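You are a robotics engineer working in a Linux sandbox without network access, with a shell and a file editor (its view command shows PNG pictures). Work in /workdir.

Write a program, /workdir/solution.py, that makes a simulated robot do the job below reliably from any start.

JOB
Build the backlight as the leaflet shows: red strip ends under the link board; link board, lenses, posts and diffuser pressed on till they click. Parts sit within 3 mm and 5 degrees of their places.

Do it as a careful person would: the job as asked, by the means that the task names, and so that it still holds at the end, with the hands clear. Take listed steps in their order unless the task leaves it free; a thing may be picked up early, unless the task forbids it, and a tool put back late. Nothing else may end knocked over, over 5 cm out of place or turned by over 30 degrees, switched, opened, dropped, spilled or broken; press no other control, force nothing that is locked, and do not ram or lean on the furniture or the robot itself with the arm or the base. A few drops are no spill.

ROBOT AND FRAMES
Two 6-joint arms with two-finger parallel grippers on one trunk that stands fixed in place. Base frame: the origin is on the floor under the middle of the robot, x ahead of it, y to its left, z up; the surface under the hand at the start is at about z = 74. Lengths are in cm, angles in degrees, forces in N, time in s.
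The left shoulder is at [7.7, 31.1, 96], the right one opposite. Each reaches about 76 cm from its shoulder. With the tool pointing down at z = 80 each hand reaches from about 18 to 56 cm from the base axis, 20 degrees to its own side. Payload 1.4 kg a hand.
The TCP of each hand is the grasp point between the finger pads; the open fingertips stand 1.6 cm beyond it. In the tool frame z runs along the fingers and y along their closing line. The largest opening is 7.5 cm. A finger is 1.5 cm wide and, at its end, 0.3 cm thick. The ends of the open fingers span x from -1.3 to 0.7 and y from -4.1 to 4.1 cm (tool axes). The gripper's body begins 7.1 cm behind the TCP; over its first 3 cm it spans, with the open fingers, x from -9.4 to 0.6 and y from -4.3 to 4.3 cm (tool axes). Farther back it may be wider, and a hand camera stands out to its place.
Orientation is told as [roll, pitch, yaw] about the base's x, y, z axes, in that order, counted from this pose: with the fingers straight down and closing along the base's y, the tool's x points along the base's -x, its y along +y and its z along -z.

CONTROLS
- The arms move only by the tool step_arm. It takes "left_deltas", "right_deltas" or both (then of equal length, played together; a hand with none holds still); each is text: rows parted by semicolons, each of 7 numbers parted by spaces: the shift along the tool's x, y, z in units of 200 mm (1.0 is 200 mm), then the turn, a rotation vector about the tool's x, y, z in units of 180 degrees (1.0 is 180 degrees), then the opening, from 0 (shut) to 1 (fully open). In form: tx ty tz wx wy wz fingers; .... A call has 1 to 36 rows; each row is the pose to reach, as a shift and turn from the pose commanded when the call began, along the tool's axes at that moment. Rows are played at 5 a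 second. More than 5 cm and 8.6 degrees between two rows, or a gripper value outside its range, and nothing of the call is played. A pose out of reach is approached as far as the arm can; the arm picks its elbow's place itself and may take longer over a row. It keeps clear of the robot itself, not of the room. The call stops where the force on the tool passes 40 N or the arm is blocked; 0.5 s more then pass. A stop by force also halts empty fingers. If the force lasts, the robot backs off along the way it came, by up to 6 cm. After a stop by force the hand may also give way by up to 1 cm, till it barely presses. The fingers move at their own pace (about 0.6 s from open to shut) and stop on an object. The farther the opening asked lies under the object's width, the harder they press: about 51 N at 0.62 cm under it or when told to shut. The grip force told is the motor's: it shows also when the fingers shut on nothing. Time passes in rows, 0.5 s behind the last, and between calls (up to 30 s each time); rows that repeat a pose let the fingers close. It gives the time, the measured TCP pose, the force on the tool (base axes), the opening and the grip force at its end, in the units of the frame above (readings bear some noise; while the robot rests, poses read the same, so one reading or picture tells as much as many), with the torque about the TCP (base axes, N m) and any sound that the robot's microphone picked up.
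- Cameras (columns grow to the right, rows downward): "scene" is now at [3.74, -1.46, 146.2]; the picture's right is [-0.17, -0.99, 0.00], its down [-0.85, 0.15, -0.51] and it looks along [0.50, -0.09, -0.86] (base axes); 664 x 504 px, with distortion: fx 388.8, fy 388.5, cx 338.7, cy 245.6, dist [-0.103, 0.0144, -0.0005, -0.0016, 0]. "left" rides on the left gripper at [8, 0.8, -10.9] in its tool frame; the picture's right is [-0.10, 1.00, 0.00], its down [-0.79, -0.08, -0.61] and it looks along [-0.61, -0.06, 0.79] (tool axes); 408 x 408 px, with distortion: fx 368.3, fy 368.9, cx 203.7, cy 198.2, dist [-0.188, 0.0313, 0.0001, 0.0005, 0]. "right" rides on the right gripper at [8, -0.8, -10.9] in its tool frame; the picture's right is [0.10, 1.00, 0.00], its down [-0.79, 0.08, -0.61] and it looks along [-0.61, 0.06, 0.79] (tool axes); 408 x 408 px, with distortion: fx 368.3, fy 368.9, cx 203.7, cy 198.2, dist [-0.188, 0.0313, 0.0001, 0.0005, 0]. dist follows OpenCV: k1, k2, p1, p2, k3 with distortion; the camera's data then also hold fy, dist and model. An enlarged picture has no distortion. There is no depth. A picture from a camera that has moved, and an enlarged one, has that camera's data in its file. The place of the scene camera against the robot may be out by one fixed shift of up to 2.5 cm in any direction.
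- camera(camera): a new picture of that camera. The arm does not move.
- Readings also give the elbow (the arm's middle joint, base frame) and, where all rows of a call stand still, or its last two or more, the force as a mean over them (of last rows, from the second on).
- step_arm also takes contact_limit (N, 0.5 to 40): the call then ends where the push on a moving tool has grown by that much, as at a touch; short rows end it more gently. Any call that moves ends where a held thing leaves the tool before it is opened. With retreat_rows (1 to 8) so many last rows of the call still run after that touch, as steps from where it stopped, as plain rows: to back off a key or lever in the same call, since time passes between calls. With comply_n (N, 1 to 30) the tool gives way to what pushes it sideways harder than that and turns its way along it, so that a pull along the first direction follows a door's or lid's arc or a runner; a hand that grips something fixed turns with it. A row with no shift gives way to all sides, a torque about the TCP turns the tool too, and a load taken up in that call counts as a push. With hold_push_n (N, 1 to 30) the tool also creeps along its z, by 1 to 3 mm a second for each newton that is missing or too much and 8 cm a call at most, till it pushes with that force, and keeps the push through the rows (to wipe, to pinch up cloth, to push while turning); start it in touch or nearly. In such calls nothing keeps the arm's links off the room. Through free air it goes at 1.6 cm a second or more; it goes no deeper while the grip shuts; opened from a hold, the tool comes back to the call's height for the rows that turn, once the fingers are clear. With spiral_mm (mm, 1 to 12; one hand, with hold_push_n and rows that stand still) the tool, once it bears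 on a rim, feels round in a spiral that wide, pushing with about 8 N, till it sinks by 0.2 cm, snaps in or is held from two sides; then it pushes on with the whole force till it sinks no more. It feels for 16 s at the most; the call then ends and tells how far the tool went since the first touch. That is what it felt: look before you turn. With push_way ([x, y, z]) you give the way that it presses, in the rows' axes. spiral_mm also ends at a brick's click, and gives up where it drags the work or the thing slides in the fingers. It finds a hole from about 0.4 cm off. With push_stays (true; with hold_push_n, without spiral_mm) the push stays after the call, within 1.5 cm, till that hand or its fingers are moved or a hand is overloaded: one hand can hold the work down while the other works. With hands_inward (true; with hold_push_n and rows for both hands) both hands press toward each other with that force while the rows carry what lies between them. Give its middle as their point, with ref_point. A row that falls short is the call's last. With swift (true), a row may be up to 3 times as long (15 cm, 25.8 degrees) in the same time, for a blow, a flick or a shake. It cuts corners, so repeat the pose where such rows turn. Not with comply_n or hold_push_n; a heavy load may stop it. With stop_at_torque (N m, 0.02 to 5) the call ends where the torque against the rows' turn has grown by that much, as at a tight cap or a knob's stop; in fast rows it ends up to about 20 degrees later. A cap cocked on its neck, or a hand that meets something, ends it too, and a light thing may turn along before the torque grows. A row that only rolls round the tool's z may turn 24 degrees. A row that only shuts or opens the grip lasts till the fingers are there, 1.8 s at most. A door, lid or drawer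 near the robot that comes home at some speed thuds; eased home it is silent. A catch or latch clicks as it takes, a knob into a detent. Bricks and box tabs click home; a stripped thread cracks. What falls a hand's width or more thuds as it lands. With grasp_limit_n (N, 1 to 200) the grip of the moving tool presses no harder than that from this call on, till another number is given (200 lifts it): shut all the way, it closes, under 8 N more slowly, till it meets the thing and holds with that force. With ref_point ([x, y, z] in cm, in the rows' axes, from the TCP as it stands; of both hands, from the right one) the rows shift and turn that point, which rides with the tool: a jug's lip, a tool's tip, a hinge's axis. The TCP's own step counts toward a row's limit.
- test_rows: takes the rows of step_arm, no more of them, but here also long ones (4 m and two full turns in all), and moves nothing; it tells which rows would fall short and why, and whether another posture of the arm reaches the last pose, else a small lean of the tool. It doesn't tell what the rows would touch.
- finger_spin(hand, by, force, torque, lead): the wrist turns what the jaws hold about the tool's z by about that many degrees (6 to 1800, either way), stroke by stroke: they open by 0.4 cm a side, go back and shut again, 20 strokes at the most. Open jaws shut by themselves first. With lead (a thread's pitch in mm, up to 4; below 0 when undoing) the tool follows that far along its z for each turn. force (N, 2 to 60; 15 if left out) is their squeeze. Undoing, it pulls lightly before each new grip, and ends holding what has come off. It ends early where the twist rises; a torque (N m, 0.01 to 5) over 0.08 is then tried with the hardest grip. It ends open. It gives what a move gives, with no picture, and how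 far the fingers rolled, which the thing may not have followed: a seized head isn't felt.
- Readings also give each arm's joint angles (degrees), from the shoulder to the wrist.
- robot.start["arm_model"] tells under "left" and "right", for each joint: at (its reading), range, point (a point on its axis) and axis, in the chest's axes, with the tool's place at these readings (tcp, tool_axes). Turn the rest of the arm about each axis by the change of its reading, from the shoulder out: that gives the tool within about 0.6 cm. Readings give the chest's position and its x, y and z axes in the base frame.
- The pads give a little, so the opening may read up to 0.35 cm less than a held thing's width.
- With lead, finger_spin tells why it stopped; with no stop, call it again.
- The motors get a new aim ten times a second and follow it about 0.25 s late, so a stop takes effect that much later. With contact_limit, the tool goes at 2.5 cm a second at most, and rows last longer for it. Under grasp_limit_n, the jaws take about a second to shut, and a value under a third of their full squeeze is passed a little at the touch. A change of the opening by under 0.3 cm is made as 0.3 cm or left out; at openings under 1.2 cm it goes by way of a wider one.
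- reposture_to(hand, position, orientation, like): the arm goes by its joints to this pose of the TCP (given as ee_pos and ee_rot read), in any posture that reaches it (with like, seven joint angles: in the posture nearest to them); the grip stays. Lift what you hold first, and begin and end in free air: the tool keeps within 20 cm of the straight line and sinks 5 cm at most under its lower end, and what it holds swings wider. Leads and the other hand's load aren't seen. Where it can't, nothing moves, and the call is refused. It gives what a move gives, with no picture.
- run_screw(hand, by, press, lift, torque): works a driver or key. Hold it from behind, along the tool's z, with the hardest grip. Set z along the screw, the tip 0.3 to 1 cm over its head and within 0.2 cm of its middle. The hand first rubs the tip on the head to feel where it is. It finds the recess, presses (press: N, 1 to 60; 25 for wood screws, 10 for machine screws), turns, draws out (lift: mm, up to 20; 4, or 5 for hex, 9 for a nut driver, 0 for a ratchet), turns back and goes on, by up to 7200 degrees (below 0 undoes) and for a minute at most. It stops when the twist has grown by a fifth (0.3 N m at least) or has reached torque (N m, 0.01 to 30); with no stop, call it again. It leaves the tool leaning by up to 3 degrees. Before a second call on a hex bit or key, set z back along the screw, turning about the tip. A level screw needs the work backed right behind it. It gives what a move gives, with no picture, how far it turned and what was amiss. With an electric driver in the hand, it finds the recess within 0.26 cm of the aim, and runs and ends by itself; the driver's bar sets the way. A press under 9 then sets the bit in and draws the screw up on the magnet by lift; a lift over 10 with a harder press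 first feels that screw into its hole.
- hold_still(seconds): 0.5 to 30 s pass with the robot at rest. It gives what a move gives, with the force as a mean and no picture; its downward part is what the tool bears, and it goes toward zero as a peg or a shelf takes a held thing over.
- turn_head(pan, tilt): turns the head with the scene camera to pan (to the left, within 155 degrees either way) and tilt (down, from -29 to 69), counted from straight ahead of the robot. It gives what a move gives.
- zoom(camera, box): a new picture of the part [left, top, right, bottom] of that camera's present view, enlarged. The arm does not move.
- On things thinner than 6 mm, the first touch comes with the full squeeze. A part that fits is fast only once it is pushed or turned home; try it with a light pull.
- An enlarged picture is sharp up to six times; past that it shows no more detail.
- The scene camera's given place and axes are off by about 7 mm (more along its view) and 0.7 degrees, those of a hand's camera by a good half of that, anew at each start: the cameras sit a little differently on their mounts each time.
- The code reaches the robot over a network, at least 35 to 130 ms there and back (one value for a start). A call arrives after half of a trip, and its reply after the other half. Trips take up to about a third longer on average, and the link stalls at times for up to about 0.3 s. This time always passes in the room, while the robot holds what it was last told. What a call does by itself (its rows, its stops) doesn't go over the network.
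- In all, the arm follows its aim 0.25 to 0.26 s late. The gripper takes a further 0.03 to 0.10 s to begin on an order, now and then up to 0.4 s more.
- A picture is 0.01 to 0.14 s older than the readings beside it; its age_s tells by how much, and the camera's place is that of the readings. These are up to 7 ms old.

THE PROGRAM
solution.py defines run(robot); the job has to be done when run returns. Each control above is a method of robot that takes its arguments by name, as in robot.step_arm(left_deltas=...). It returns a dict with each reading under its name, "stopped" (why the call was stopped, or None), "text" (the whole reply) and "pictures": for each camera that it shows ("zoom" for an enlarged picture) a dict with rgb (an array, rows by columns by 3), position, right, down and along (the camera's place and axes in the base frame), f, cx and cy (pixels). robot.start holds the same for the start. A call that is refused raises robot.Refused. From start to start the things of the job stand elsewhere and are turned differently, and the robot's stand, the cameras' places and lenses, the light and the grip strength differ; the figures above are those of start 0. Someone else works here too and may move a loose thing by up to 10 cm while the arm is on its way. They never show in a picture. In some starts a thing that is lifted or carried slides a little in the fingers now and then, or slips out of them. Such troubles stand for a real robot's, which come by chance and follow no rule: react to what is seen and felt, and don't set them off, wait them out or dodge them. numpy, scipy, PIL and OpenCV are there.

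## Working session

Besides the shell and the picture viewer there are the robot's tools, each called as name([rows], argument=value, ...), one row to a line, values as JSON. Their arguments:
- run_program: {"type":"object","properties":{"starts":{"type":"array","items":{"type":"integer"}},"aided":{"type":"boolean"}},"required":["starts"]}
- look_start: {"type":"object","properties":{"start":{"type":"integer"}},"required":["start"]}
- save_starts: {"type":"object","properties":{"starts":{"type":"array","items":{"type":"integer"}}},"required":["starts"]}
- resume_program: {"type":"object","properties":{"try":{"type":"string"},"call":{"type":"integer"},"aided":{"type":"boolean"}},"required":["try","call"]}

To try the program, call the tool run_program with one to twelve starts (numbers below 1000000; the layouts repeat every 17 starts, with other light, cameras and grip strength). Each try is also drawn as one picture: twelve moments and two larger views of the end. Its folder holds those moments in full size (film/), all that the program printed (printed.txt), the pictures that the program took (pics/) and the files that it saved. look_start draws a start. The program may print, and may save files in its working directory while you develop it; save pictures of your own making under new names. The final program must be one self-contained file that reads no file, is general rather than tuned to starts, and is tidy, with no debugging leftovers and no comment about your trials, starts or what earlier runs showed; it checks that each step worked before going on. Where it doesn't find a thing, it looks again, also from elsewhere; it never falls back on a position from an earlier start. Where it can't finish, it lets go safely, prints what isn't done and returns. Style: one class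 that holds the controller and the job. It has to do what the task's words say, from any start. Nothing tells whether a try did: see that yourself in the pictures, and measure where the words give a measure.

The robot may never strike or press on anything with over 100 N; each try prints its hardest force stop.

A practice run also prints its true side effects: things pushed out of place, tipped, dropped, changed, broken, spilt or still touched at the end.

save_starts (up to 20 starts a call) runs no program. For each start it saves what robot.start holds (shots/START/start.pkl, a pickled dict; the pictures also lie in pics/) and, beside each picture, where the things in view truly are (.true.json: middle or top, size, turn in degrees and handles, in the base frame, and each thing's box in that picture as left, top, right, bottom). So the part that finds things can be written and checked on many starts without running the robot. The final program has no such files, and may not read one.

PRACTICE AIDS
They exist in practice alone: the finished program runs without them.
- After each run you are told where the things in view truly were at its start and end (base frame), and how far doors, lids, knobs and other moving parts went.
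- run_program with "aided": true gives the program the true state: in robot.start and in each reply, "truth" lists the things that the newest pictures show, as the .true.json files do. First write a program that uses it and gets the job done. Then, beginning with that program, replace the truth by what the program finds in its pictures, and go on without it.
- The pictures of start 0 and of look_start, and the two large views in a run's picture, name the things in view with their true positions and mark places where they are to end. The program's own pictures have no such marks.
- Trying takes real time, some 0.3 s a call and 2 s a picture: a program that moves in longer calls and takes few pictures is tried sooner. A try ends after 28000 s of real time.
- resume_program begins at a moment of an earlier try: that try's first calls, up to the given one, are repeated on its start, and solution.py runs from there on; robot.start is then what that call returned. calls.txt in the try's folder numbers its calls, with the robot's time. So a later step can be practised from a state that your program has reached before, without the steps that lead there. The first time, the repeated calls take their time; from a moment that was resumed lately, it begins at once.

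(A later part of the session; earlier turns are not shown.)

```bash
cd /workdir; cat src/p4_find.py
```

```text
    # ------------------------------------------------------------ finding things

    def loose(self, *kinds):
        return [thing for thing in self.things(*kinds) if thing.parent is None]

    def missing(self, kind):
        return COUNT[kind] - len(self.things(kind))

    def within(self, kind, point):
        """Whether a point lies over the pan or over the loose diffuser."""
        return any((abs(carry(inverse(self.where(thing)), point)[:2]) < (14, 9)).all() for thing in self.loose(kind))

    def heights(self, *but):
        """A map of how high things stand on the table."""
        heights = self.ground.copy()
        for thing in self.things():
            if thing not in but and thing.parent not in self.arms.values():
                stamp(heights, SHAPES[thing.kind], self.where(thing))
        return heights

    def lens_of(self, picture):
        return self.where(picture.camera) @ picture.turned

    def spot(self, plan, pixels, height):
        """The points at a height that pixels of a plan show."""
        camera = self.lens_of(plan)
        rays = np.insert((pixels - plan.centre) / plan.focal, 2, 1, axis=-1) @ camera[:3, :3].T
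        return camera[:3, 3] + rays * (height - camera[2, 3]) / rays[..., 2:]

    def table_spots(self, plan):
        return self.spot(plan, np.dstack(np.meshgrid(*map(np.arange, plan.size))), TABLE)

    def covered(self, plan, things, swell=0.0, shapes=()):
        """The pixels of a plan that some things, or other shapes, cover."""
        mask, view = np.zeros(plan.size[::-1], np.uint8), inverse(self.lens_of(plan))
        for body, where in [*shapes, *((SHAPES[thing.kind], self.where(thing)) for thing in things)]:
            paint(mask, plan, body, view @ where, swell / plan.cell)
        return mask > 0

    def plan_of(self, pictures, camera, low, high, cell):
        plan = from_above(pictures, self.where(camera), low, high, cell)
        plan.camera = camera
        plan.seen &= ~self.covered(plan, (), 0.1, self.robot_shapes(camera))
        return plan

    def rests(self, plan, kind, pixel, anchor, axes, heights):
        """Guesses at a part, turned about like this, whose anchor point shows at a pixel: kind, pose and spread."""
        body, level = SHAPES[kind], TABLE + 0.5
        for _ in range(2):
            start = pose(self.spot(plan, pixel, level) - axes @ anchor, axes)
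            level = carry(settle(body, start, heights), anchor)[2]
        poses = []
        nudges = [(0.3 * way, 0) for way in (0 * X, X, -X, Y, -Y)] + [(0, -4), (0, 3)] * (kind == "strip")
        for shift, balance in nudges:
            where = settle(body, shifted(start, shift), heights, balance)
            where = shifted(where, self.spot(plan, pixel, carry(where, anchor)[2]) - carry(where, anchor))
            if all(abs(carry(where, body.corners) - carry(other, body.corners))[:, 2].max() > 0.15 for other in poses):
                poses.append(where)
        reach = np.maximum(abs((body.corners - body.middle) @ axes.T).max(axis=0), 0.9)
        for where in poses:
            slant = np.ptp(body.corners @ (where[2, :3] - axes[2]))
            play = (0.03 if level < TABLE + 0.9 else 0.08) if slant < 0.15 else 0.3 if len(poses) > 1 else 0.08
            aside = 0.3 + 0.2 * max(slant - 0.5, 0)
            angles = np.degrees([*(0.6 * play / reach[1::-1]), aside / reach.max()])
            yield kind, where, np.r_[aside, aside, play, angles]

    def posit(self, plan, guess):
        """Enters a guess among the things. The pan is never entered twice: it is moved, with all that sits in it."""
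        kind, where, spread = guess
        thing = self.pan if kind == "pan" and self.pan else self.new_thing(kind, where, spread)
        self.reattach(thing, None, where, spread)
        self.tie(thing, plan.camera)
        return thing

    def adopt(self, plan, guesses, least, enough=0.9):
        """Matches guesses with a plan, and keeps the best if that much of its outline is found."""
        best = None
        for guess in guesses:
            thing = self.posit(plan, guess)
            fit = self.compare(plan, thing)
            if thing is not self.pan:
                self.forget(thing)
            merit = fit.share - 0.004 * fit.surprise if fit and fit.count >= 24 else 0
            merit -= 0.14 * (guess[0] == "lens" and abs(guess[1][2, 2]) < 0.5)    # a lens seldom lies on its side
            self.log("guess", guess[0], guess[1][:3, 3], angle(guess[1][:3, 2], Z), merit)
            if merit > least:
                best, least = guess, merit
            if merit > enough:
                break
        if best is None:
            return None
        thing = self.posit(plan, best)
        self.observe(plan, thing, least=0)
        return thing

    def large_guesses(self, plan, kind, look, pixel, yaw):
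        height = PATTERNS[look][0]
        if kind in ("pan", "mat", "rack"):
            place = self.spot(plan, pixel, TABLE + height) - height * Z
            for turn in (yaw, yaw + 180) if kind == "pan" else (yaw,):
                yield kind, pose(place, spin(turn * Z)), np.array([0.6, 0.6, 0.02, 0.08, 0.08, 2])
            return
        heights = self.heights(*self.loose("lens", "post"))
        for roll in {"board": (0, 90, -90, 180), "back": (180,)}.get(look, (0,)):
            yield from self.rests(plan, kind, pixel, height * Z, spin(yaw * Z) @ spin(roll * Y), heights)

    def find_large(self, plan, kind):
        """Looks for one more thing of a kind by its pattern of colours."""
        known = self.loose(kind) + [seat.thing for seat in self.seats if seat.thing]
        free = plan.seen & (table_top(plan)[1] if kind == "pan" else ~self.covered(plan, known, 0.2))
        masks = {name: mask & free for name, mask in colours(plan.rgb).items()}
        masks["wood"] = cv2.morphologyEx(np.uint8(masks["wood"]), cv2.MORPH_TOPHAT, disc(2.5 / plan.cell))    # bars
        for look in (kind, "back") if kind == "strip" and self.oriented else (kind,):
            least = {"rack": 0.55, "back": 0.7}.get(look, 0.6)
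            for score, pixel, yaw in pattern_peaks(masks, plan.seen, plan.cell, PATTERNS[look][1], 4, 6):
                self.log("peak", look, score)
                off_table = look == "back" and height_at(self.beyond, self.spot(plan, pixel, TABLE))
                guesses = self.large_guesses(plan, kind, look, pixel, yaw) if score > 0.2 and not off_table else ()
                thing = self.adopt(plan, guesses, least, 0.9 + (kind == "pan"))
                if thing:
                    return thing
        return None

    def small_guesses(self, plan, blot, heights):
        """Ways in which a lens or a post may lie at a pale blot, the likeliest first."""
        sizes, ways = np.linalg.eigh(np.cov(blot.T))
        yaw = heading(ways[:, 1] * (1, -1))
        posts = [("post", yaw, 90), ("post", yaw + 180, 90), ("post", 0, 0)]
        if self.within("diffuser", self.spot(plan, blot.mean(axis=0), TABLE + 1.5)):    # it can only have fallen there
            posts = [("post", yaw + turn, 90) for turn in (0, 180, 25, 205, -25, 155)]
        lenses = [("lens", 0, 0), ("lens", 0, 180), ("lens", yaw + 90, 90), ("lens", yaw - 90, 90)]
        for kind, turn, tilt in lenses + posts if sizes[1] < 1.9 * sizes[0] else posts + lenses:
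            if self.missing(kind) > -2 and any(seat.kind == kind and not seat.thing for seat in self.seats):
                axes = spin(turn * Z) @ spin(tilt * Y)
                yield from self.rests(plan, kind, blot.mean(axis=0), SHAPES[kind].middle, axes, heights)

    def pale_spots(self, plan):
        """The pixels of a plan that may show a lens or a post which is not on the list."""
        red, _, blue = cv2.split(cv2.GaussianBlur(plan.rgb, (0, 0), 0.08 / plan.cell))
        free = plan.seen & ~self.covered(plan, self.things("board", "lens", "post") + self.loose("strip"), 0.2)
        square, bright = np.ones((int(2.6 / plan.cell) | 1,) * 2, np.uint8), free & (red > 115)
        pale = cv2.morphologyEx(red, cv2.MORPH_TOPHAT, square) > 45
        strips, sheet = (self.covered(plan, self.things(kind), 0.2) for kind in ("strip", "diffuser"))
        floor = self.covered(plan, (), 0, [(PAN_MOUTH, self.where(self.pan))]) & free & ~strips
        if floor.any():
            pale[floor] = blue[floor] > 1.13 * np.percentile(blue[floor], 65)
        for white in (strips & bright, sheet & bright):    # on a white part a lens shows by its tint
            if white.any():
                tint = blue[white] / red[white]
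                pale[white] = tint > 1.09 * np.median(tint)
        if self.oriented and self.missing("post") > 0:    # and a post by its shade
            sheet = self.covered(plan, (), 0, [(SHEET, self.where(thing)) for thing in self.loose("diffuser")])
            pale |= sheet & (cv2.morphologyEx(red, cv2.MORPH_BLACKHAT, square) > 14)
        pale &= bright & colours(plan.rgb)["plain"] & ~height_at(self.beyond, self.table_spots(plan))
        pale = cv2.morphologyEx(pale.astype(np.uint8), cv2.MORPH_OPEN, disc(0.3 / plan.cell))
        return cv2.morphologyEx(pale, cv2.MORPH_CLOSE, disc(1 / plan.cell))

    def find_small(self, plan):
        """Looks for lenses and posts among the pale blots of a plan."""
        pale, scale = self.pale_spots(plan), 1 / plan.cell
        heights = self.heights(*self.things("lens", "post"))
        heights = cv2.morphologyEx(heights, cv2.MORPH_OPEN, np.ones((5, 5), np.uint8))
        for _ in range(25):
            _, density, _, peak = cv2.minMaxLoc(cv2.GaussianBlur(pale.astype(np.float32), (0, 0), 0.5 * scale))
            if density < 0.55:
                break
            near = cv2.circle(np.zeros_like(pale), peak, int(2 * scale), 1, -1) & pale
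            labels = cv2.connectedComponents(near)[1]
            blot = np.argwhere(labels == labels[peak[::-1]] if labels[peak[::-1]] else near)[:, ::-1]
            self.log("blot", density, len(blot) / scale ** 2)
            guesses = self.small_guesses(plan, blot, heights) if len(blot) < 8 * scale ** 2 else ()
            thing = self.adopt(plan, guesses, 0.66)
            pale[self.covered(plan, [thing] if thing else (), 0.2)] = 0
            cv2.circle(pale, peak, int(0.9 * scale), 0, -1)

    def chart(self, plan):
        """Maps the bare table, what lies beyond it, and the tall things behind the parts."""
        blue, table = table_top(plan)
        other = plan.seen & ~blue & ~self.covered(plan, self.things(), 0.5, [(PAN_MOUTH, self.where(self.pan))])
        other = cv2.morphologyEx(other.astype(np.uint8), cv2.MORPH_OPEN, disc(2.5 / plan.cell))
        other = cv2.morphologyEx(other, cv2.MORPH_CLOSE, np.ones((int(4 / plan.cell) | 1,) * 2, np.uint8)) > 0
        spots = self.table_spots(plan)
        tall = other & ((spots[..., 0] > 52) | (spots[..., 1] > 46))
        floor = cv2.dilate(np.uint8(colours(plan.rgb)["light"] & plan.seen & ~table), disc(1 / plan.cell)) > 0
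        cells = np.dstack([*(MAP_CORNER[:, None, None] + CELL * np.indices(MAP_SIZE)), np.full(MAP_SIZE, TABLE)])
        pixels = np.clip(project(plan, carry(inverse(self.lens_of(plan)), cells)), 0, plan.size - 1).astype(int)
        self.bare, self.beyond, tall = (mask[pixels[..., 1], pixels[..., 0]]
                                        for mask in (table & ~other, tall | floor | (spots[..., 0] > FARTHEST), tall))
        self.ground = np.float32(TABLE + 20 * tall)

    def overview(self):
        """A plan of the whole table from the scene camera, with the hands out of the way."""
        self.park_both()
        tiles = [prepare(self.call("zoom", camera="scene", box=tile)["pictures"]["zoom"]) for tile in TILES]
        self.head = self.head or self.new_thing("camera", tiles[0].told, [1.2] * 3 + [0.5] * 3)
        return self.plan_of(tiles, self.head, (14, -78), (84, 66), 0.1)

    def find_pan(self, plan):
        """Makes sure of the pan's place. Tells whether it is new."""
        if self.pan and self.observe(plan, self.pan, (0.05, 0.05, 0, 0, 0, 0.2), least=0.72) is not False:
            return False
        before = self.pan.local if self.pan else None
        pan = self.find_large(plan, "pan")
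        if not pan and before is None:
            raise RuntimeError("the pan is not in view")
        if not pan:
            self.posit(plan, ("pan", before, (0.3, 0.3, 0.02, 0.08, 0.08, 1)))
        self.pan = pan or self.pan
        return before is None or norm(twist_to(self.pan.local, before)[:2]) > 0.3

    def survey(self):
        """Brings the list of things in line with what the scene camera shows. Tells whether the pan has moved."""
        plan = self.overview()
        moved = self.find_pan(plan)
        for thing in self.loose():
            if thing is not self.pan and self.observe(plan, thing, least=0.8) is False:
                self.forget(thing)
        for kind in ("mat", "rack", "diffuser", "strip", "board"):
            while self.missing(kind) and self.find_large(plan, kind):
                pass
        if not self.holder():
            self.chart(plan)
        self.find_small(plan)
        self.up_to_date = True
        return moved

    def viewpoint(self, arm, target, turn):
        """The easiest tool pose, rolled by a turn, from which a hand's camera looks at a point."""
        tools, costs, outward = [], [], spin(heading(target - shoulder(arm.hand)) * Z)
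        for lean, side, distance in itertools.product(range(-30, 41, 10), (-20, 0, 20), (23, 28, 34)):
            axes = outward @ spin(-lean * Y) @ spin(side * X) @ spin(turn * Z) @ DOWN
            tools.append(pose(target - axes @ (distance * SIGHT + arm.mount[:3, 3]), axes))
            costs.append(distance / 4 + (angle(axes @ SIGHT, -Z) / 25) ** 2)
        tools, points = np.array(tools), hand_points(FULL_OPENING)
        costs += self.effort(arm, tools)
        costs[(overreach(tools, points, 2) > 0) | (clearance(self.ground, tools, points) < 7)] = np.inf
        return tools[costs.argmin()] if np.isfinite(costs.min()) else None

    def rummage(self, arm, picture, target):
        """Looks for parts that are not on the list in a picture of a hand's camera."""
        plan = self.plan_of([picture], arm.camera, target[:2] - 16, target[:2] + 16, 0.07)
        for kind in ("rack", "diffuser", "strip", "board"):
            if self.missing(kind):
                self.find_large(plan, kind)
        self.find_small(plan)

    def peer(self, target, turn, thing=None):
        """Looks at a spot with the nearer hand's camera; a thing that is said to lie there is found anew."""
        arm = self.arms["left" if target[1] > 0 else "right"]
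        tool = self.viewpoint(arm, target, turn)
        if tool is not None:
            arm.opening = FULL_OPENING
            self.go(arm, tool)
            picture = self.snap(arm)
            if thing:
                self.forget(thing)
            self.take_in(picture)
            self.rummage(arm, picture, target)

    def search(self, kind):
        """Looks over the table with the hands' cameras for a part that the scene camera does not show."""
        spots = [self.where(thing)[:3, 3] for thing in self.things("rack") * (kind == "strip") + [self.pan]]
        spots += [np.array([x, y, TABLE]) for x in (24, 42, 58) for y in (-45, -25, -5, 15, 35)]
        for target, turn in itertools.product(spots, (-70, 70)):
            if not self.loose(kind):
                self.peer(target, turn)

    def calibrate(self, arm):
        """Learns an arm's errors from views of its own fingers and of the pan. Tells whether the pan was seen."""
        seen = 0
        for turn, opening in ((-60, 7.5), (60, 2), (0, 4.5)):
            tool = self.viewpoint(arm, self.where(self.pan)[:3, 3], turn)
            if tool is not None:
                arm.opening = opening
                self.go(arm, tool)
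                picture = self.snap(arm)
                for finger in range(2):
                    body, where = self.fingers(arm)[finger]
                    self.observe(picture, arm, body=body, where=where)
                if self.observe(picture, self.pan):
                    seen += 1
                    self.take_in(picture, self.pan)
        return seen > 1

    def log(self, *words):
        pass
```

View /workdir/runs/041_start144/film.png

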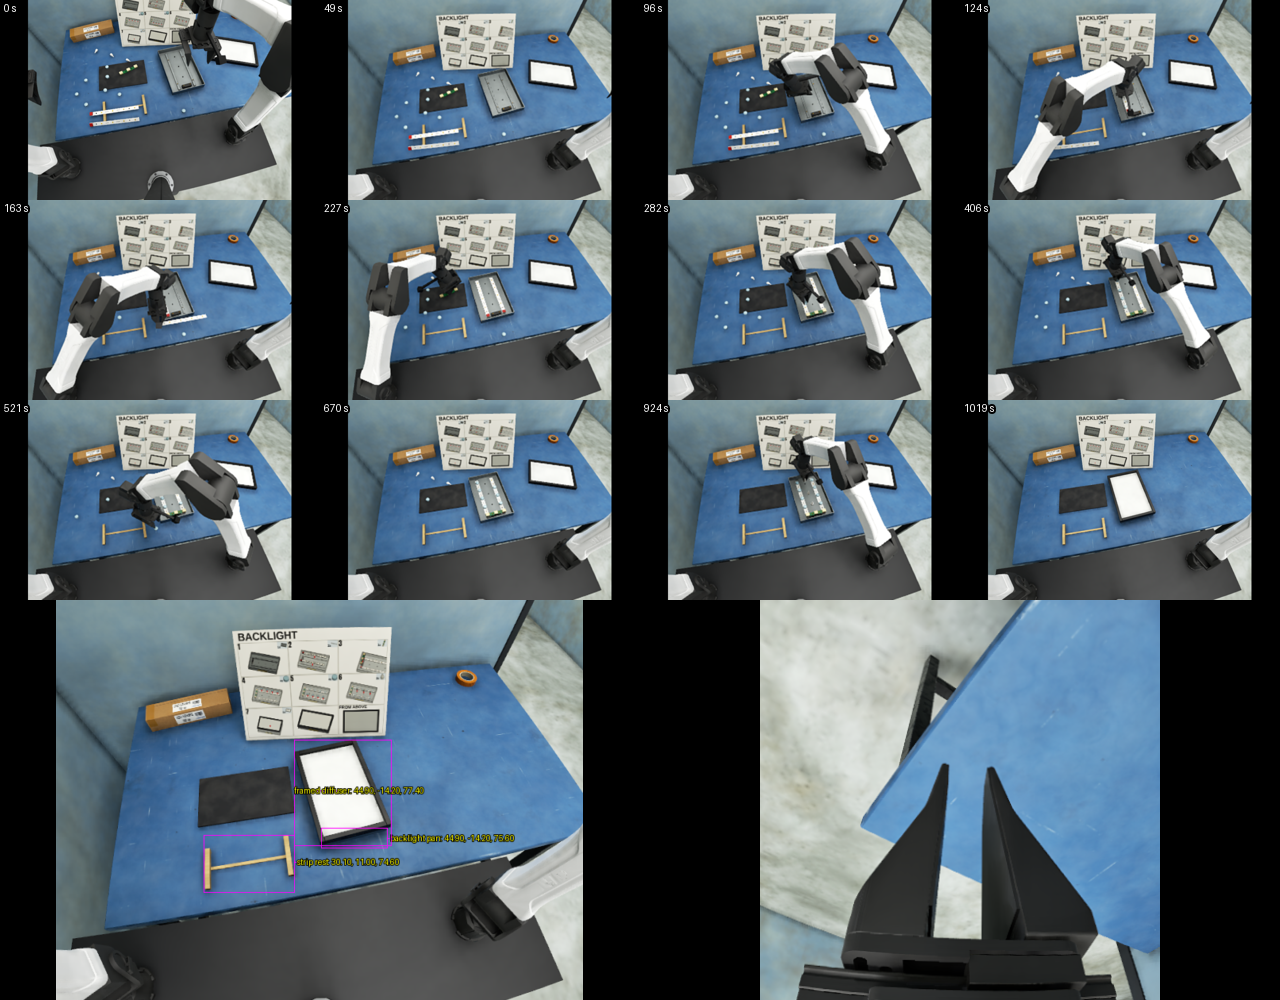

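View /workdir/runs/041_start143/film.png

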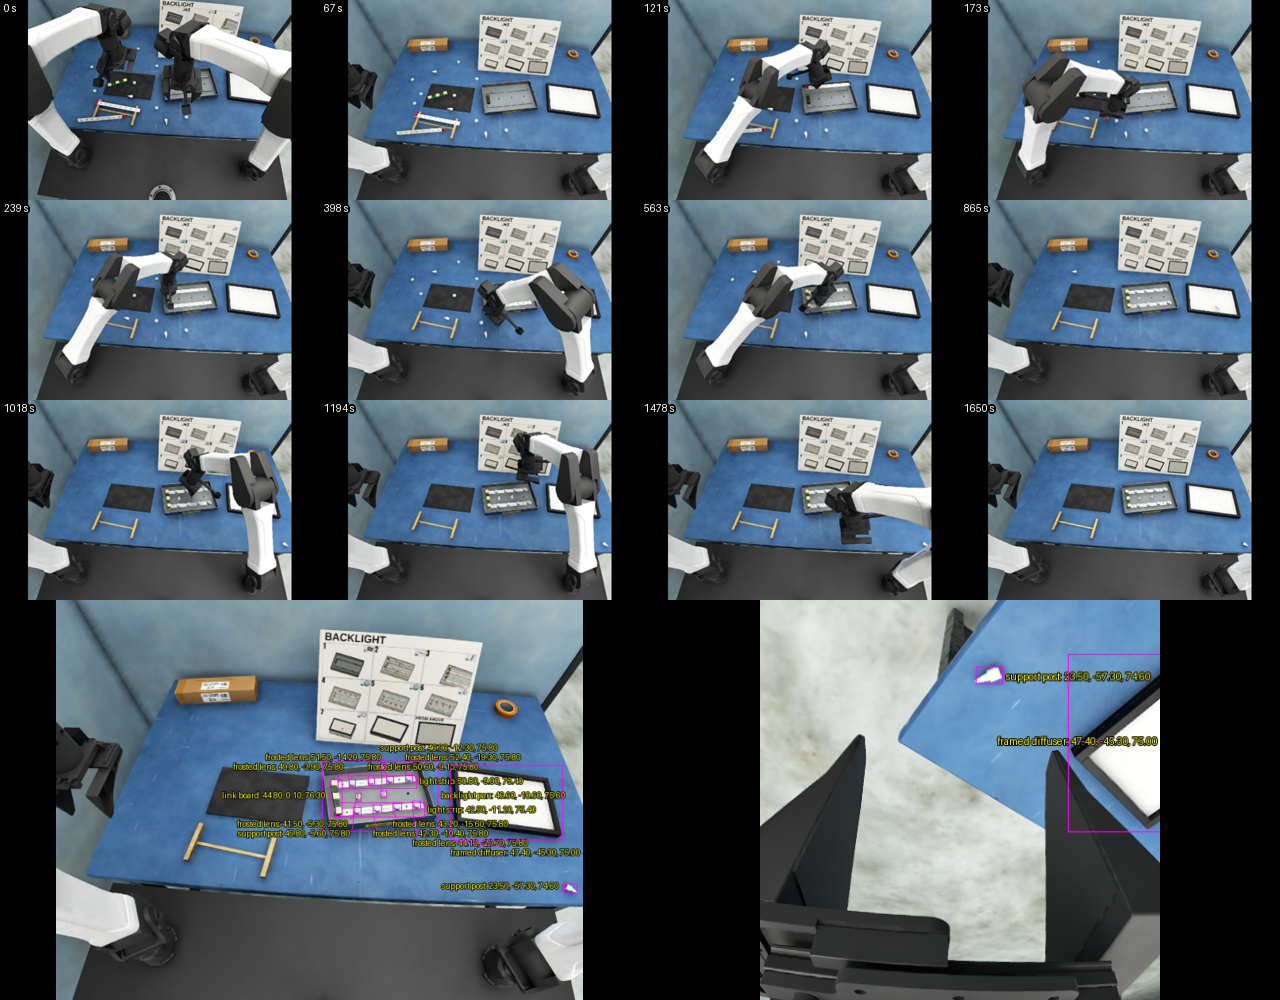

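```bash
cd /workdir; cat src/p3_base.py
```

```text
# ---------------------------------------------------------------- the robot

FULL_OPENING = 7.5
# A joint truly stands off its reading by an offset, by flex under weight, by backlash, and by a drifting rest.
JOINT_ERROR_MEAN = np.array([[0] * 6, [0, 0.05, 0.05, 0.38, 0.2, 0], [0.13, 0.04, 0, 0.02, 0.05, 0.06], [0] * 6])
JOINT_ERROR_SPREAD = np.array([[0.7, 0.7, 0.9, 1.7, 1.4, 2.0], [0.01, 0.03, 0.08, 0.2, 0.5, 0.3],
                               [0.06, 0.03, 0.03, 0.04, 0.05, 0.06], [0.08, 0.06, 0.06, 0.12, 0.12, 0.15]])
BASE_SPREAD = np.array([0.9, 0.4, 0.5, 0.2, 0.6, 0.1])
# Doubts, as spreads of a pose: of a loose part that is not quite where it was, and of a held one.
ASTRAY = np.array([0.6, 0.6, 0.25, 6, 6, 10])
CREPT, SLID = np.array([0.03, 0.01, 0.03, 0.2, 0.6, 0.2]), np.array([0.35, 0.03, 0.35, 2, 10, 2])
PLAY = np.array([0.05, 0.025, 0, 0, 0, 0.1])    # of a strip on its pins, and of the lenses on it
DETOUR, DRAG = 8, 5.0    # cost of setting a part down on its way; length of a drag
PARKED = {"left": pose((26, 43, 100), DOWN), "right": pose((18, -55, 100), spin(-60 * Z) @ DOWN)}
ASIDE = {"left": np.array([38, 30, 92.0]), "right": np.array([36, -50, 92.0])}    # where a hand waits with a part
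CLEAR_SPOT = np.array([38.0, 0.0, 0.0])    # a path that would meet a tall thing is bent toward this spot
CRUISE, APPROACH = TABLE + 6, 4.6          # lowest height on the way across; height of the first look over a goal
FARTHEST = 81.0                            # no hand gets to a part that lies farther ahead
STRETCHED = 32                             # angle of the elbow under which the arm follows badly
HOVER = 0.55                               # height over its entry at which a part is lined up
SIGHT = np.array([-0.45, 0.0, 0.89])       # tool axes: where a hand camera sees well, just ahead of the fingers
MISHAPS = (RuntimeError, ValueError, IndexError, cv2.error)    # a failed check, or a picture that allows no fit
TILES = [[u, v, u + 224, v + 170] for v in (100, 250) for u in (30, 235, 440)]    # of the scene camera's view


class Backlight:
    """Controller and job. One Kalman filter holds the errors of arms and cameras and the poses of all parts."""

    def __init__(self, robot):
        self.robot = robot
        self.reply = robot.start
        self.clicks = 0
        self.covariance = np.zeros((0, 0))
        self.nodes, self.numbers = [], itertools.count()
        self.head = self.pan = None
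        self.ground = np.full(MAP_SIZE, TABLE, np.float32)
        self.bare, self.beyond = np.zeros((2, *MAP_SIZE), bool)
        self.arms = {hand: self.new_arm(hand) for hand in SIDE}
        self.seats = seats()
        self.setbacks, self.mishaps, self.detour = [], 0, DETOUR
        self.rolls = itertools.cycle((0, 70, -70))
        self.up_to_date = self.oriented = self.closed = False

    def note(self, text):
        print(f"{self.reply['time_s']:4.0f} s  {text}")

    def call(self, control, **arguments):
        """Calls a control of the robot, keeps its readings and listens for clicks."""
        try:
            reply = getattr(self.robot, control)(**arguments)
        except self.robot.Refused as refusal:
            raise RuntimeError(f"{control} was refused: {refusal}") from refusal
        heard = str(reply.get("heard"))
        self.clicks += ("snap" in heard or "click" in heard) - ("pop" in heard)
        if "left_ee_pos" in reply:
            self.reply = reply
        return reply

    def attempt(self, step, *arguments):
        """Tries a step and notes what goes wrong in it. Tells whether it went through."""
        try:
            step(*arguments)
        except MISHAPS as mishap:
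            self.note(mishap)
            return False
        return True

    # ------------------------------------------------------------ what is known

    def new_node(self, kind, covariance, **fields):
        old, size = len(self.covariance), len(covariance)
        self.covariance = np.pad(self.covariance, (0, size))
        self.covariance[old:, old:] = covariance
        node = Record(number=next(self.numbers), kind=kind, slots=np.arange(old, old + size), **fields)
        self.nodes.append(node)
        return node

    def new_thing(self, kind, local, spread, parent=None):
        return self.new_node(kind, np.diag(np.square(spread)), local=local, parent=parent)

    def new_arm(self, hand):
        tool = self.read_tool(hand)
        joints = solve_joints(hand, tool)
        base = self.new_thing("base", pose(shoulder(hand)), BASE_SPREAD)
        arm = self.new_node("arm", np.diag(JOINT_ERROR_SPREAD.ravel() ** 2), hand=hand, parent=base, joints=joints,
                            aim=joints, aim_known=True, errors=JOINT_ERROR_MEAN.copy(), slack=np.zeros(6),
                            trail=TRAIL.copy(), opening=FULL_OPENING, grasp=None)
        arm.lens = prepare(self.robot.start["pictures"][hand])
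        arm.mount = inverse(tool) @ arm.lens.told
        arm.camera = self.new_thing("camera", arm.mount, [0.3] * 3 + [0.35] * 3, arm)
        return arm

    def forget(self, node):
        keep = np.setdiff1d(np.arange(len(self.covariance)), node.slots)
        self.covariance = self.covariance[np.ix_(keep, keep)]
        self.nodes.remove(node)
        for other in self.nodes:
            other.slots = np.searchsorted(keep, other.slots)

    def loosen(self, node, spread):
        self.covariance[node.slots, node.slots] += np.square(spread)

    def reattach(self, thing, parent, where, spread):
        """Gives a thing a new parent and a pose (in the base frame) that owes nothing to earlier pictures."""
        thing.parent, thing.local = parent, inverse(self.where(parent)) @ where
        self.covariance[thing.slots, :] = self.covariance[:, thing.slots] = 0
        self.loosen(thing, spread)

    def tie(self, thing, witness):
        """A thing on the table whose place was told by a camera or a hand shares that one's error."""
        point = thing.local[:3, 3]
        sight = point - self.where(witness)[:3, 3] if witness.kind == "camera" else Z
        rows = self.sensitivity(witness, point)
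        rows[:3] -= np.outer(sight / sight[2], rows[2])
        rows[3:5] = 0
        shared = rows @ self.covariance
        self.covariance[thing.slots, :] += shared
        self.covariance[:, thing.slots] += shared.T
        self.covariance[np.ix_(thing.slots, thing.slots)] += shared @ rows.T

    def error_terms(self, arm, joints):
        return np.array([np.ones(6), weight_torques(arm.hand, joints), arm.slack, np.ones(6)])

    def joint_errors(self, arm, joints):
        return (arm.errors * self.error_terms(arm, joints)).sum(axis=0)

    def footing(self, arm):
        """Takes the arm's nominal poses to true ones."""
        return arm.parent.local @ pose(-shoulder(arm.hand))

    def true_joints(self, arm, tools):
        return solve_joints(arm.hand, inverse(self.footing(arm)) @ tools)

    def motor_joints(self, arm, tool):
        """The joint readings at which the tool truly has this pose."""
        joints = self.true_joints(arm, tool)
        return joints - self.joint_errors(arm, joints)

    def where(self, node):
        if node is None:
            return np.eye(4)
        if node.kind == "arm":
            return self.footing(node) @ forward(node.hand, node.joints + self.joint_errors(node, node.joints))
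        return self.where(node.parent) @ node.local

    def sensitivity(self, node, point):
        """How a node moves, as a twist about a point, with each unknown of the filter."""
        rows = np.zeros((6, len(self.covariance)))
        while node is not None:
            if node.kind == "arm":
                points, axes, _ = linkage(node.hand, node.joints + self.joint_errors(node, node.joints))
                columns = twist_columns(axes, carry(self.footing(node), points), point)
                rows[:, node.slots] = np.hstack([columns * term for term in self.error_terms(node, node.joints)])
            else:
                axes = self.where(node.parent)[:3, :3]
                rows[:3, node.slots[:3]] = axes
                rows[:, node.slots[3:]] = twist_columns(axes.T, self.where(node)[:3, 3], point)
            node = node.parent
        return rows

    def absorb(self, fit):
        self.loosen(fit.node, fit.doubt)
        gain = self.covariance @ fit.sensitivity.T @ np.linalg.inv(np.eye(6) + fit.information @ fit.spread)
        change = gain @ fit.pull
        self.covariance -= gain @ fit.information @ fit.sensitivity @ self.covariance
        self.covariance = (self.covariance + self.covariance.T) / 2
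        for node in self.nodes:
            own = change[node.slots]
            if node.kind == "arm":
                node.errors += own.reshape(4, 6)
                continue
            if node.kind in ROUND:    # a turn about its own axis can't be seen
                own[3:] -= node.local[:3, 2] * (own[3:] @ node.local[:3, 2])
            node.local = nudged(node.local, own)

    # ------------------------------------------------------------ looking

    def things(self, *kinds):
        return [node for node in self.nodes if node.kind in (kinds or SHAPES)]

    def fingers(self, arm, nearer=0.0):
        half = self.reply[arm.hand + "_width"] / 2 - nearer
        return [(FINGERS[side], self.where(arm) @ pose(side * half * Y)) for side in (1, -1)]

    def robot_shapes(self, camera):
        """The shapes of the robot that may hide something from a camera."""
        found = [(PLATE, np.eye(4))]
        if camera is not self.head:
            return found + self.fingers(camera.parent, 0.04) + [(PALM, self.where(camera.parent))]
        for arm in self.arms.values():
            points = carry(self.footing(arm), linkage(arm.hand, arm.joints)[0])
            found += [(limb, pose(a, swing(Z, b - a))) for limb, a, b in zip(LIMBS, points[1:], points[2:])]
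            found += self.fingers(arm) + [(GRIPPER, self.where(arm))]
        return found

    def screens(self, picture, node):
        """The shapes that may stand between the camera and a thing."""
        eye, found = self.where(picture.camera)[:3, 3], self.robot_shapes(picture.camera)
        sight = unit(self.where(node)[:3, 3] - eye)
        for thing in self.things():
            body, where = SHAPES[thing.kind], self.where(thing)
            if thing is not node and norm(np.cross(where[:3, 3] - eye, sight)) < body.radius + SHAPES[node.kind].radius:
                found.append((body, where))
        return found

    def compare(self, picture, node, doubt=0, body=None, where=None):
        """Matches a node with a picture; doubt is a spread added to its own for this search."""
        finger = body is not None
        body, where = (body, where) if finger else (SHAPES[node.kind], self.where(node))
        camera = self.where(picture.camera) @ picture.turned
        if not inside(picture, project(picture, carry(inverse(camera) @ where, body.edges[::5, :3]))).any():
            return None
        rows = self.sensitivity(node, where[:3, 3]) - self.sensitivity(picture.camera, where[:3, 3])
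        doubt = np.zeros(len(node.slots)) + doubt
        own = rows[:, node.slots] * doubt
        spread = rows @ self.covariance @ rows.T + own @ own.T + np.diag([0.015] * 3 + [0.06] * 3) ** 2
        fit = match(picture, camera, body, where, spread, [] if finger else self.screens(picture, node))
        if fit:
            fit.node, fit.doubt, fit.sensitivity, fit.spread = node, doubt, rows, spread
            checks = {"lens": right_way_up, "strip": right_way_round if where[2, 2] > 0 else plain_back}
            plausible = checks.get(node.kind)
            if plausible and node.parent is None and not plausible(picture, camera, nudged(where, fit.twist)):
                fit.share *= 0.6
            if node.kind == "board":    # its shaded sides seldom show
                fit.share *= 1.15
            if node.kind == "post" and node.parent is None and self.within("diffuser", where[:3, 3]):
                fit.share *= 1.2    # white on white, its outline is faint
        return fit

    def observe(self, picture, node, doubt=0, least=0.62, **finger):
        """Takes in what a picture shows of a node. Tells whether it is there, or None where it is out of sight."""
        fit = self.compare(picture, node, doubt, **finger)
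        if not fit or fit.count < 24:
            return None
        if fit.share < least or fit.surprise > 30:
            return False
        self.absorb(fit)
        return True

    def snap(self, arm, point=None, half=95):
        """A picture of a hand's camera: its whole view, or enlarged round a point."""
        if point is None:
            picture = self.call("camera", camera=arm.hand)["pictures"][arm.hand]
        else:
            pixel = project(arm.lens, carry(inverse(self.where(arm.camera)), point))
            pixel = np.clip(pixel, half, arm.lens.size - 1 - half).astype(int).tolist()
            box_ = [middle + side * half for side in (-1, 1) for middle in pixel]
            picture = self.call("zoom", camera=arm.hand, box=box_)["pictures"]["zoom"]
        picture = prepare(picture)
        picture.camera, picture.turned = arm.camera, np.eye(4)
        return picture

    def take_in(self, picture, but=None):
        """Observes the things in a picture, the large ones first, and drops small ones that are plainly not there."""
        for thing in sorted(self.things(), key=lambda thing: (thing is not self.pan, -SHAPES[thing.kind].radius)):
            if thing is not but and self.observe(picture, thing) is False and thing.kind in ROUND and not thing.parent:
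                if self.observe(picture, thing, ASTRAY, least=0.7) is False:
                    self.forget(thing)
                    self.up_to_date &= self.missing(thing.kind) <= 0

    def look_at(self, arm, thing, point=None, half=95):
        """Takes in a new picture, with one thing last. Tells whether that one is there, or None."""
        picture = self.snap(arm, point, half)
        self.take_in(picture, thing)
        return picture, self.observe(picture, thing)

    # ------------------------------------------------------------ moving

    def read_tool(self, hand):
        turn = Rotation.from_euler("xyz", self.reply[hand + "_ee_rot"], degrees=True).as_matrix()
        return pose(self.reply[hand + "_ee_pos"], turn @ DOWN)

    def track(self, arm, joints):
        """Takes new joint readings: backlash is taken up, and the drifting errors lose their memory."""
        change = joints - arm.joints
        arm.joints, arm.slack = joints, np.clip(arm.slack - change / 0.2, -1, 1)
        kept = np.exp(-np.minimum(abs(change), 0.5) / 3 - norm(change) / 40)
        slots = arm.slots[-6:]
        arm.errors[-1] *= kept
        self.covariance[slots, :] *= kept[:, None]
        self.covariance[:, slots] *= kept
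        self.covariance[slots, slots] += (1 - kept ** 2) * JOINT_ERROR_SPREAD[-1] ** 2

    def play(self, arm, path):
        """Plays joint aims, one to a row."""
        for first in range(0, len(path), 36):
            rows, back = path[first:first + 36], inverse(forward(arm.hand, arm.aim))
            steps = [back @ forward(arm.hand, joints) for joints in rows]
            numbers = [(*step[:3, 3] / 20, *spin_of(step) / 180, arm.opening / FULL_OPENING) for step in steps]
            text = ";".join(" ".join(f"{number:.6f}" for number in row) for row in numbers)
            reply = self.call("step_arm", **{arm.hand + "_deltas": text})
            joints = solve_joints(arm.hand, self.read_tool(arm.hand))
            if len(rows) > 1:
                self.track(arm, joints - rows[-1] + rows[-2])
            self.track(arm, joints)
            arm.aim = rows[-1]
            if reply["stopped"]:    # both arms then aim at where they are
                for each in self.arms.values():
                    each.aim, each.aim_known = each.joints, False
                raise RuntimeError(f"the {arm.hand} arm stopped: {reply['stopped']}")
            short = re.search(r"out of reach[^\n]*?rows? (\d+)", reply["text"])
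            if short:    # that row was the last one played
                arm.aim, arm.aim_known = rows[int(short[1]) - 1], False
                raise RuntimeError(f"a pose is out of the {arm.hand} arm's reach")

    def rows_along(self, arm, corners, pace=1.0):
        """Rows along a line of joint aims, easing in and out."""
        corners = np.array([arm.aim, *corners])
        tools = [forward(arm.hand, joints) for joints in corners]
        lengths = [max(norm(b[:3, 3] - a[:3, 3]) / 4.2, norm(spin_of(inverse(a) @ b)) / 7.4, abs(step).max() / 9, 1e-6)
                   for a, b, step in zip(tools, tools[1:], np.diff(corners, axis=0))]
        along = np.r_[0, np.cumsum(lengths)] / pace
        count = int(np.ceil(along[-1] + min(2, 3 * along[-1])))
        speeds = np.minimum(1, 0.35 * np.minimum(np.arange(count) + 1, count - np.arange(count)))
        while speeds.sum() < along[-1] and count > 1:
            speeds = np.insert(speeds, len(speeds) // 2, 1)
        marks = np.cumsum(speeds) / speeds.sum() * along[-1]
        return list(np.array([np.interp(marks, along, column) for column in corners.T]).T)

    def lag(self, arm):
        return norm(twist_to(forward(arm.hand, arm.aim), forward(arm.hand, arm.joints))[:3])

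    def drawn_in(self, arm, tool):
        """A pose in free air, brought a little nearer to the shoulder if it would stretch the arm."""
        back = unit((shoulder(arm.hand) - tool[:3, 3]) * (1, 1, 0))
        tools = np.array([shifted(tool, length * back) for length in np.arange(0, 3, 0.1)])
        return tools[np.minimum(self.true_joints(arm, tools)[:, 2], STRETCHED).argmax()]

    def reach(self, arm, goal, via=(), pace=1.0, free=True):
        """Brings the joint readings to a goal, aiming past it by what each joint trails."""
        before, last_leg = arm.joints, goal - (via[-1] if len(via) else arm.joints)
        way = (last_leg > 0).astype(int)
        ahead = arm.trail[way, range(6)]
        aim = np.where(abs(last_leg) > 0.04, goal + np.sign(last_leg) * ahead, goal if len(via) else arm.aim)
        rows = self.rows_along(arm, np.clip([*via, aim], JOINT_LOW + 0.3, JOINT_HIGH - 0.3), pace)
        self.play(arm, rows + rows[-1:])
        if free and (abs(arm.aim - arm.joints).max() > 4 or self.lag(arm) > 2.4 or goal[2] < STRETCHED + 6):
            self.play(arm, rows[-1:] * 14)    # a nearly stretched arm comes to rest late
            if self.lag(arm) > 2.8:
                arm.aim, arm.aim_known = arm.joints, False
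                raise RuntimeError(f"the {arm.hand} arm does not follow its aim")
        if free and not len(via):
            slid = (arm.joints - before) * np.sign(last_leg) > 0.08
            surplus = np.clip((arm.aim - arm.joints) * np.sign(last_leg), -0.3, TRAIL[0] + 0.7) - ahead
            stuck = 0.6 * np.maximum(surplus, 0) * (abs(last_leg) > 0.04)
            arm.trail[way, range(6)] += np.where(slid, 0.3 * surplus, stuck)

    def glide(self, arm, tool, pace=0.6, free=True):
        """A straight move of the tool to a true pose; a free one gives way to the robot's plate."""
        start, points = self.where(arm), self.bulk(arm)
        twist = twist_to(tool, start)
        tools = np.array([nudged(start, twist * part) for part in np.linspace(0, 1, 13)])
        if free and overreach(tools[1:], points).max() > 0.3:
            tools = skirting(tools, points)
        else:
            tools = tools[::12 // min(int(norm(twist[:3]) / 3) + 1, 4)]
        *via, goal = (self.motor_joints(arm, step) for step in tools[1:])
        self.reach(arm, goal, via, pace, free)

    def bulk(self, arm):
        """Points round a hand and what it holds, in the tool's frame."""
        if not arm.grasp:
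            return hand_points(arm.opening)
        thing = arm.grasp.thing
        return np.vstack([hand_points(arm.grasp.width), carry(thing.local, SHAPES[thing.kind].points)])

    def travel(self, arm, tool):
        """Up, across and down to a true pose, round the robot's plate and the tall things."""
        self.attempt(self.regain_aim, arm)
        points = self.bulk(arm)
        tool = self.drawn_in(arm, shifted(tool, overreach(tool, points, LEEWAY) * X))
        start, goal = self.true_joints(arm, np.array([self.where(arm), tool]))
        count = int(abs(goal - start).max() / 6) + 1
        step = twist_to(tool, self.where(arm))
        if norm(step * (1, 1, 0, 0.2, 0.2, 0.2)) < 2:
            return self.glide(arm, tool) if norm(step) > 0.01 else None
        tools = self.footing(arm) @ [forward(arm.hand, joints) for joints in np.linspace(start, goal, count + 1)]
        tools[:, 2, 3] = np.linspace(tools[0, 2, 3], tools[-1, 2, 3], count + 1)
        lifts = np.maximum(CRUISE - carry_each(tools, points)[..., 2].min(axis=1), 0)
        tools[:, 2, 3] += lifts
        ways, bends = unit((CLEAR_SPOT - tools[:, :3, 3]) * (1, 0.5, 0)), np.zeros(count + 1)
        for _ in range(14):
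            bends[1:-1] += (clearance(self.ground, shifted(tools, ways * bends[:, None]), points) < 0)[1:-1]
        bends[1:-1] = np.max([bends[1:-1] + 1.5 * (bends[1:-1] > 0), bends[:-2] - 1, bends[2:] - 1], axis=0)
        tools = skirting(shifted(tools, ways * bends[:, None]), points, 2)
        via = [self.motor_joints(arm, self.drawn_in(arm, step)) for step in tools]
        return self.reach(arm, self.motor_joints(arm, tool), via[int(lifts[0] < 0.3):len(via) - int(lifts[-1] < 0.3)])

    def park(self, arm):
        """Takes a hand out of the way of the other one and of the scene camera."""
        now, goal = self.where(arm), PARKED[arm.hand]
        if arm.grasp:
            turn = heading(ASIDE[arm.hand] - shoulder(arm.hand)) - SIDE[arm.hand] * arm.joints[0]
            goal = pose(ASIDE[arm.hand], spin(turn * Z) @ now[:3, :3])
        if norm(goal[:3, 3] - now[:3, 3]) > 4:
            self.travel(arm, goal)

    def park_both(self):
        for arm in self.arms.values():
            self.park(arm)

    def go(self, arm, tool):
        """Travels to a true pose, with the other hand out of the way."""
        for other in self.arms.values():
            if other is not arm:
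                self.park(other)
        self.travel(arm, tool)

    def regain_aim(self, arm):
        """After a stop the robot's own aim is unknown; a move by joints, in free air, sets it anew."""
        if not arm.aim_known:
            joints = np.clip(arm.joints, JOINT_LOW + 2, JOINT_HIGH - 2)
            tool = self.drawn_in(arm, shifted(forward(arm.hand, joints), 0.5 * Z))
            tool = shifted(tool, overreach(tool, self.bulk(arm), 2) * X)
            turn = Rotation.from_matrix(tool[:3, :3] @ DOWN).as_euler("xyz", degrees=True)
            self.call("reposture_to", hand=arm.hand, position=tool[:3, 3].tolist(), orientation=turn.tolist(),
                      like=list(self.reply[arm.hand + "_joint angles"]))
            arm.aim, arm.aim_known = solve_joints(arm.hand, tool), True
            self.track(arm, solve_joints(arm.hand, self.read_tool(arm.hand)))

    def grip(self, arm, opening, rows=4):
        """Sets the fingers, a second time if a stop may have halted them. Gives their opening."""
        arm.opening = float(np.clip(opening, 0, FULL_OPENING))
        if not self.attempt(self.play, arm, [arm.aim] * rows):
            self.attempt(self.play, arm, [arm.aim] * rows)
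        return self.reply[arm.hand + "_width"]

    def levers(self, arm, point):
        points, axes, _ = linkage(arm.hand, arm.joints + self.joint_errors(arm, arm.joints))
        return twist_columns(axes, carry(self.footing(arm), points), point)

    def trim(self, arm, point, miss, drop=0.0):
        """Takes out a small level miss of a point by the wrist alone, while the shoulder may lower it."""
        levers = self.levers(arm, point)
        rows = levers[[0, 1, 5], 3:] * [[1], [1], [0.1]]
        change = np.linalg.solve(rows.T @ rows + 1e-4 * np.eye(3), rows.T @ (miss[0], miss[1], 0.1 * miss[5]))
        self.reach(arm, arm.joints + np.r_[0, -drop / levers[2, 1], 0, change], pace=0.4 if drop else 1, free=not drop)

    def lowered(self, arm, where, drop):
        """Where a pose that rides with the hand gets to when the shoulder alone lowers it."""
        lever = self.levers(arm, where[:3, 3])[:, 1]
        return nudged(where, -drop * lever / lever[2])

    def loaded(self, arm, force):
        return bends(arm.hand, arm.joints + self.joint_errors(arm, arm.joints), force)

    def push(self, arm, force, rows=3):
        path = self.rows_along(arm, [arm.joints + self.loaded(arm, force)], 0.5)
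        self.play(arm, path + path[-1:] * rows)
```

```bash
cd /workdir; ls dev | tr '\n' ' '; echo; sed -n 1,60p runs/041_start144/calls.txt | cut -c1-170; ls runs/041_start143/pics | tail -30 | tr '\n' ' '; tail -25 runs/041_start143/calls.txt | cut -c1-200
```

```text
a1.py a2.py a3.py a4.py a5.py a6.py a7.py a8.py a9.py aimlog.py b1.py b2.py b3.py c1.py c2.py c3.py cond.sh cv.py d1.py d2.py d3.py d4.py d5.py d6.py d7.py d8.py d9.py devhead.py devlib.py devlib_old.py e1.py e2.py e3.py e4.py e5.py e6.py e7.py e8.py ed.py f1.py f2.py f3.py f4.py f5.py f6.py f7.py f8.py final.py fitpar.py g1.py g2.py g3.py g4.py g5.py g6.py g7.py g8.py h1.py h2.py h3.py h4.py j1.py j2.py j3.py k0.py kin0.py land.py lg.sh lib0.py lib1.py m1.py m2.py m3.py m4.py mk.sh mock.py mockall.sh models.py mont.py n1.py n2.py n3.py off.py par.json pl1.py pl2.py pl3.py pl4.py pv.py q1.py q10.py q2.py q3.py q4.py q5.py q6.py q7.py q8.py q9.py r1.py r2.py rp.py sh1.py sh2.py sh3.py sl1.py solution_034.py solution_038.py solution_041.py src_018 src_026 src_027 src_029 src_032 src_033 src_034 src_035 src_038 src_040 src_041 story.py t1.py t2.py t3.py t4.py t5.py t6.py top.py u1.py u2.py u3.py u4.py u5.py u6.py u7.py u8.py u9.py unused.py v0.py w1.py w2.py w3.py w4.py w5.py w6.py x1.py xplate.py xpre.py xprobe.py xres.py xres2.py xres3.py xres4.py xres5.py z1.py z2.py z3.py z4.py z5.py z6.py z7.py z8.py 
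1 1.2 s turn_head
2 2.8 s step_arm
3 6.0 s step_arm
4 6.0 s zoom
5 6.1 s zoom
6 6.2 s zoom
7 6.3 s zoom
8 6.4 s zoom
9 6.5 s zoom
10 35.9 s step_arm
11 36.0 s camera
12 41.0 s step_arm
13 41.0 s camera
14 44.3 s step_arm
15 44.3 s camera
16 48.9 s step_arm
17 52.7 s step_arm
18 52.7 s camera
19 57.9 s step_arm
20 57.9 s camera
21 61.1 s step_arm
22 61.2 s camera
23 65.3 s step_arm
24 65.3 s zoom
25 65.4 s zoom
26 65.5 s zoom
27 65.6 s zoom
28 65.7 s zoom
29 65.7 s zoom
30 74.0 s step_arm
31 74.0 s camera
32 79.1 s step_arm
33 79.2 s camera
34 82.5 s step_arm
35 82.5 s camera
36 86.9 s step_arm
37 90.9 s step_arm
38 91.0 s camera
39 96.0 s step_arm
40 96.0 s camera
41 99.2 s step_arm
42 99.3 s camera
43 103.5 s step_arm
44 103.6 s zoom
45 103.7 s zoom
46 103.7 s zoom
47 103.8 s zoom
48 103.9 s zoom
49 104.0 s zoom
50 110.8 s step_arm
51 110.9 s camera
52 112.7 s step_arm
53 112.7 s zoom
54 114.0 s step_arm
55 114.1 s zoom
56 115.4 s step_arm
57 117.0 s step_arm
58 118.8 s step_arm
59 118.8 s camera
60 123.5 s step_arm
946_right.json 946_right.png 950_left.json 950_left.png 952_left.json 952_left.png 954_left.json 954_left.png 956_left.json 956_left.png 959_right.json 959_right.png 961_right.json 961_right.png 963_right.json 963_right.png 965_right.json 965_right.png 967_right.json 967_right.png 969_right.json 969_right.png 972_left.json 972_left.png 974_left.json 974_left.png 976_left.json 976_left.png 978_left.json 978_left.png 903 1592.8 s step_arm
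904 1592.8 s camera
905 1598.3 s step_arm
906 1598.4 s camera
907 1603.7 s step_arm
908 1603.8 s camera
909 1610.0 s step_arm
910 1610.0 s camera
911 1617.8 s step_arm
912 1621.5 s step_arm
913 1621.5 s camera
914 1627.1 s step_arm
915 1627.1 s camera
916 1631.9 s step_arm
917 1631.9 s camera
918 1637.3 s step_arm
919 1637.4 s camera
920 1638.9 s step_arm
921 1640.2 s step_arm
922 1641.6 s step_arm
923 1643.0 s step_arm
924 1644.6 s step_arm
925 1646.0 s step_arm
926 1646.8 s reposture_to
927 1650.2 s step_arm
```

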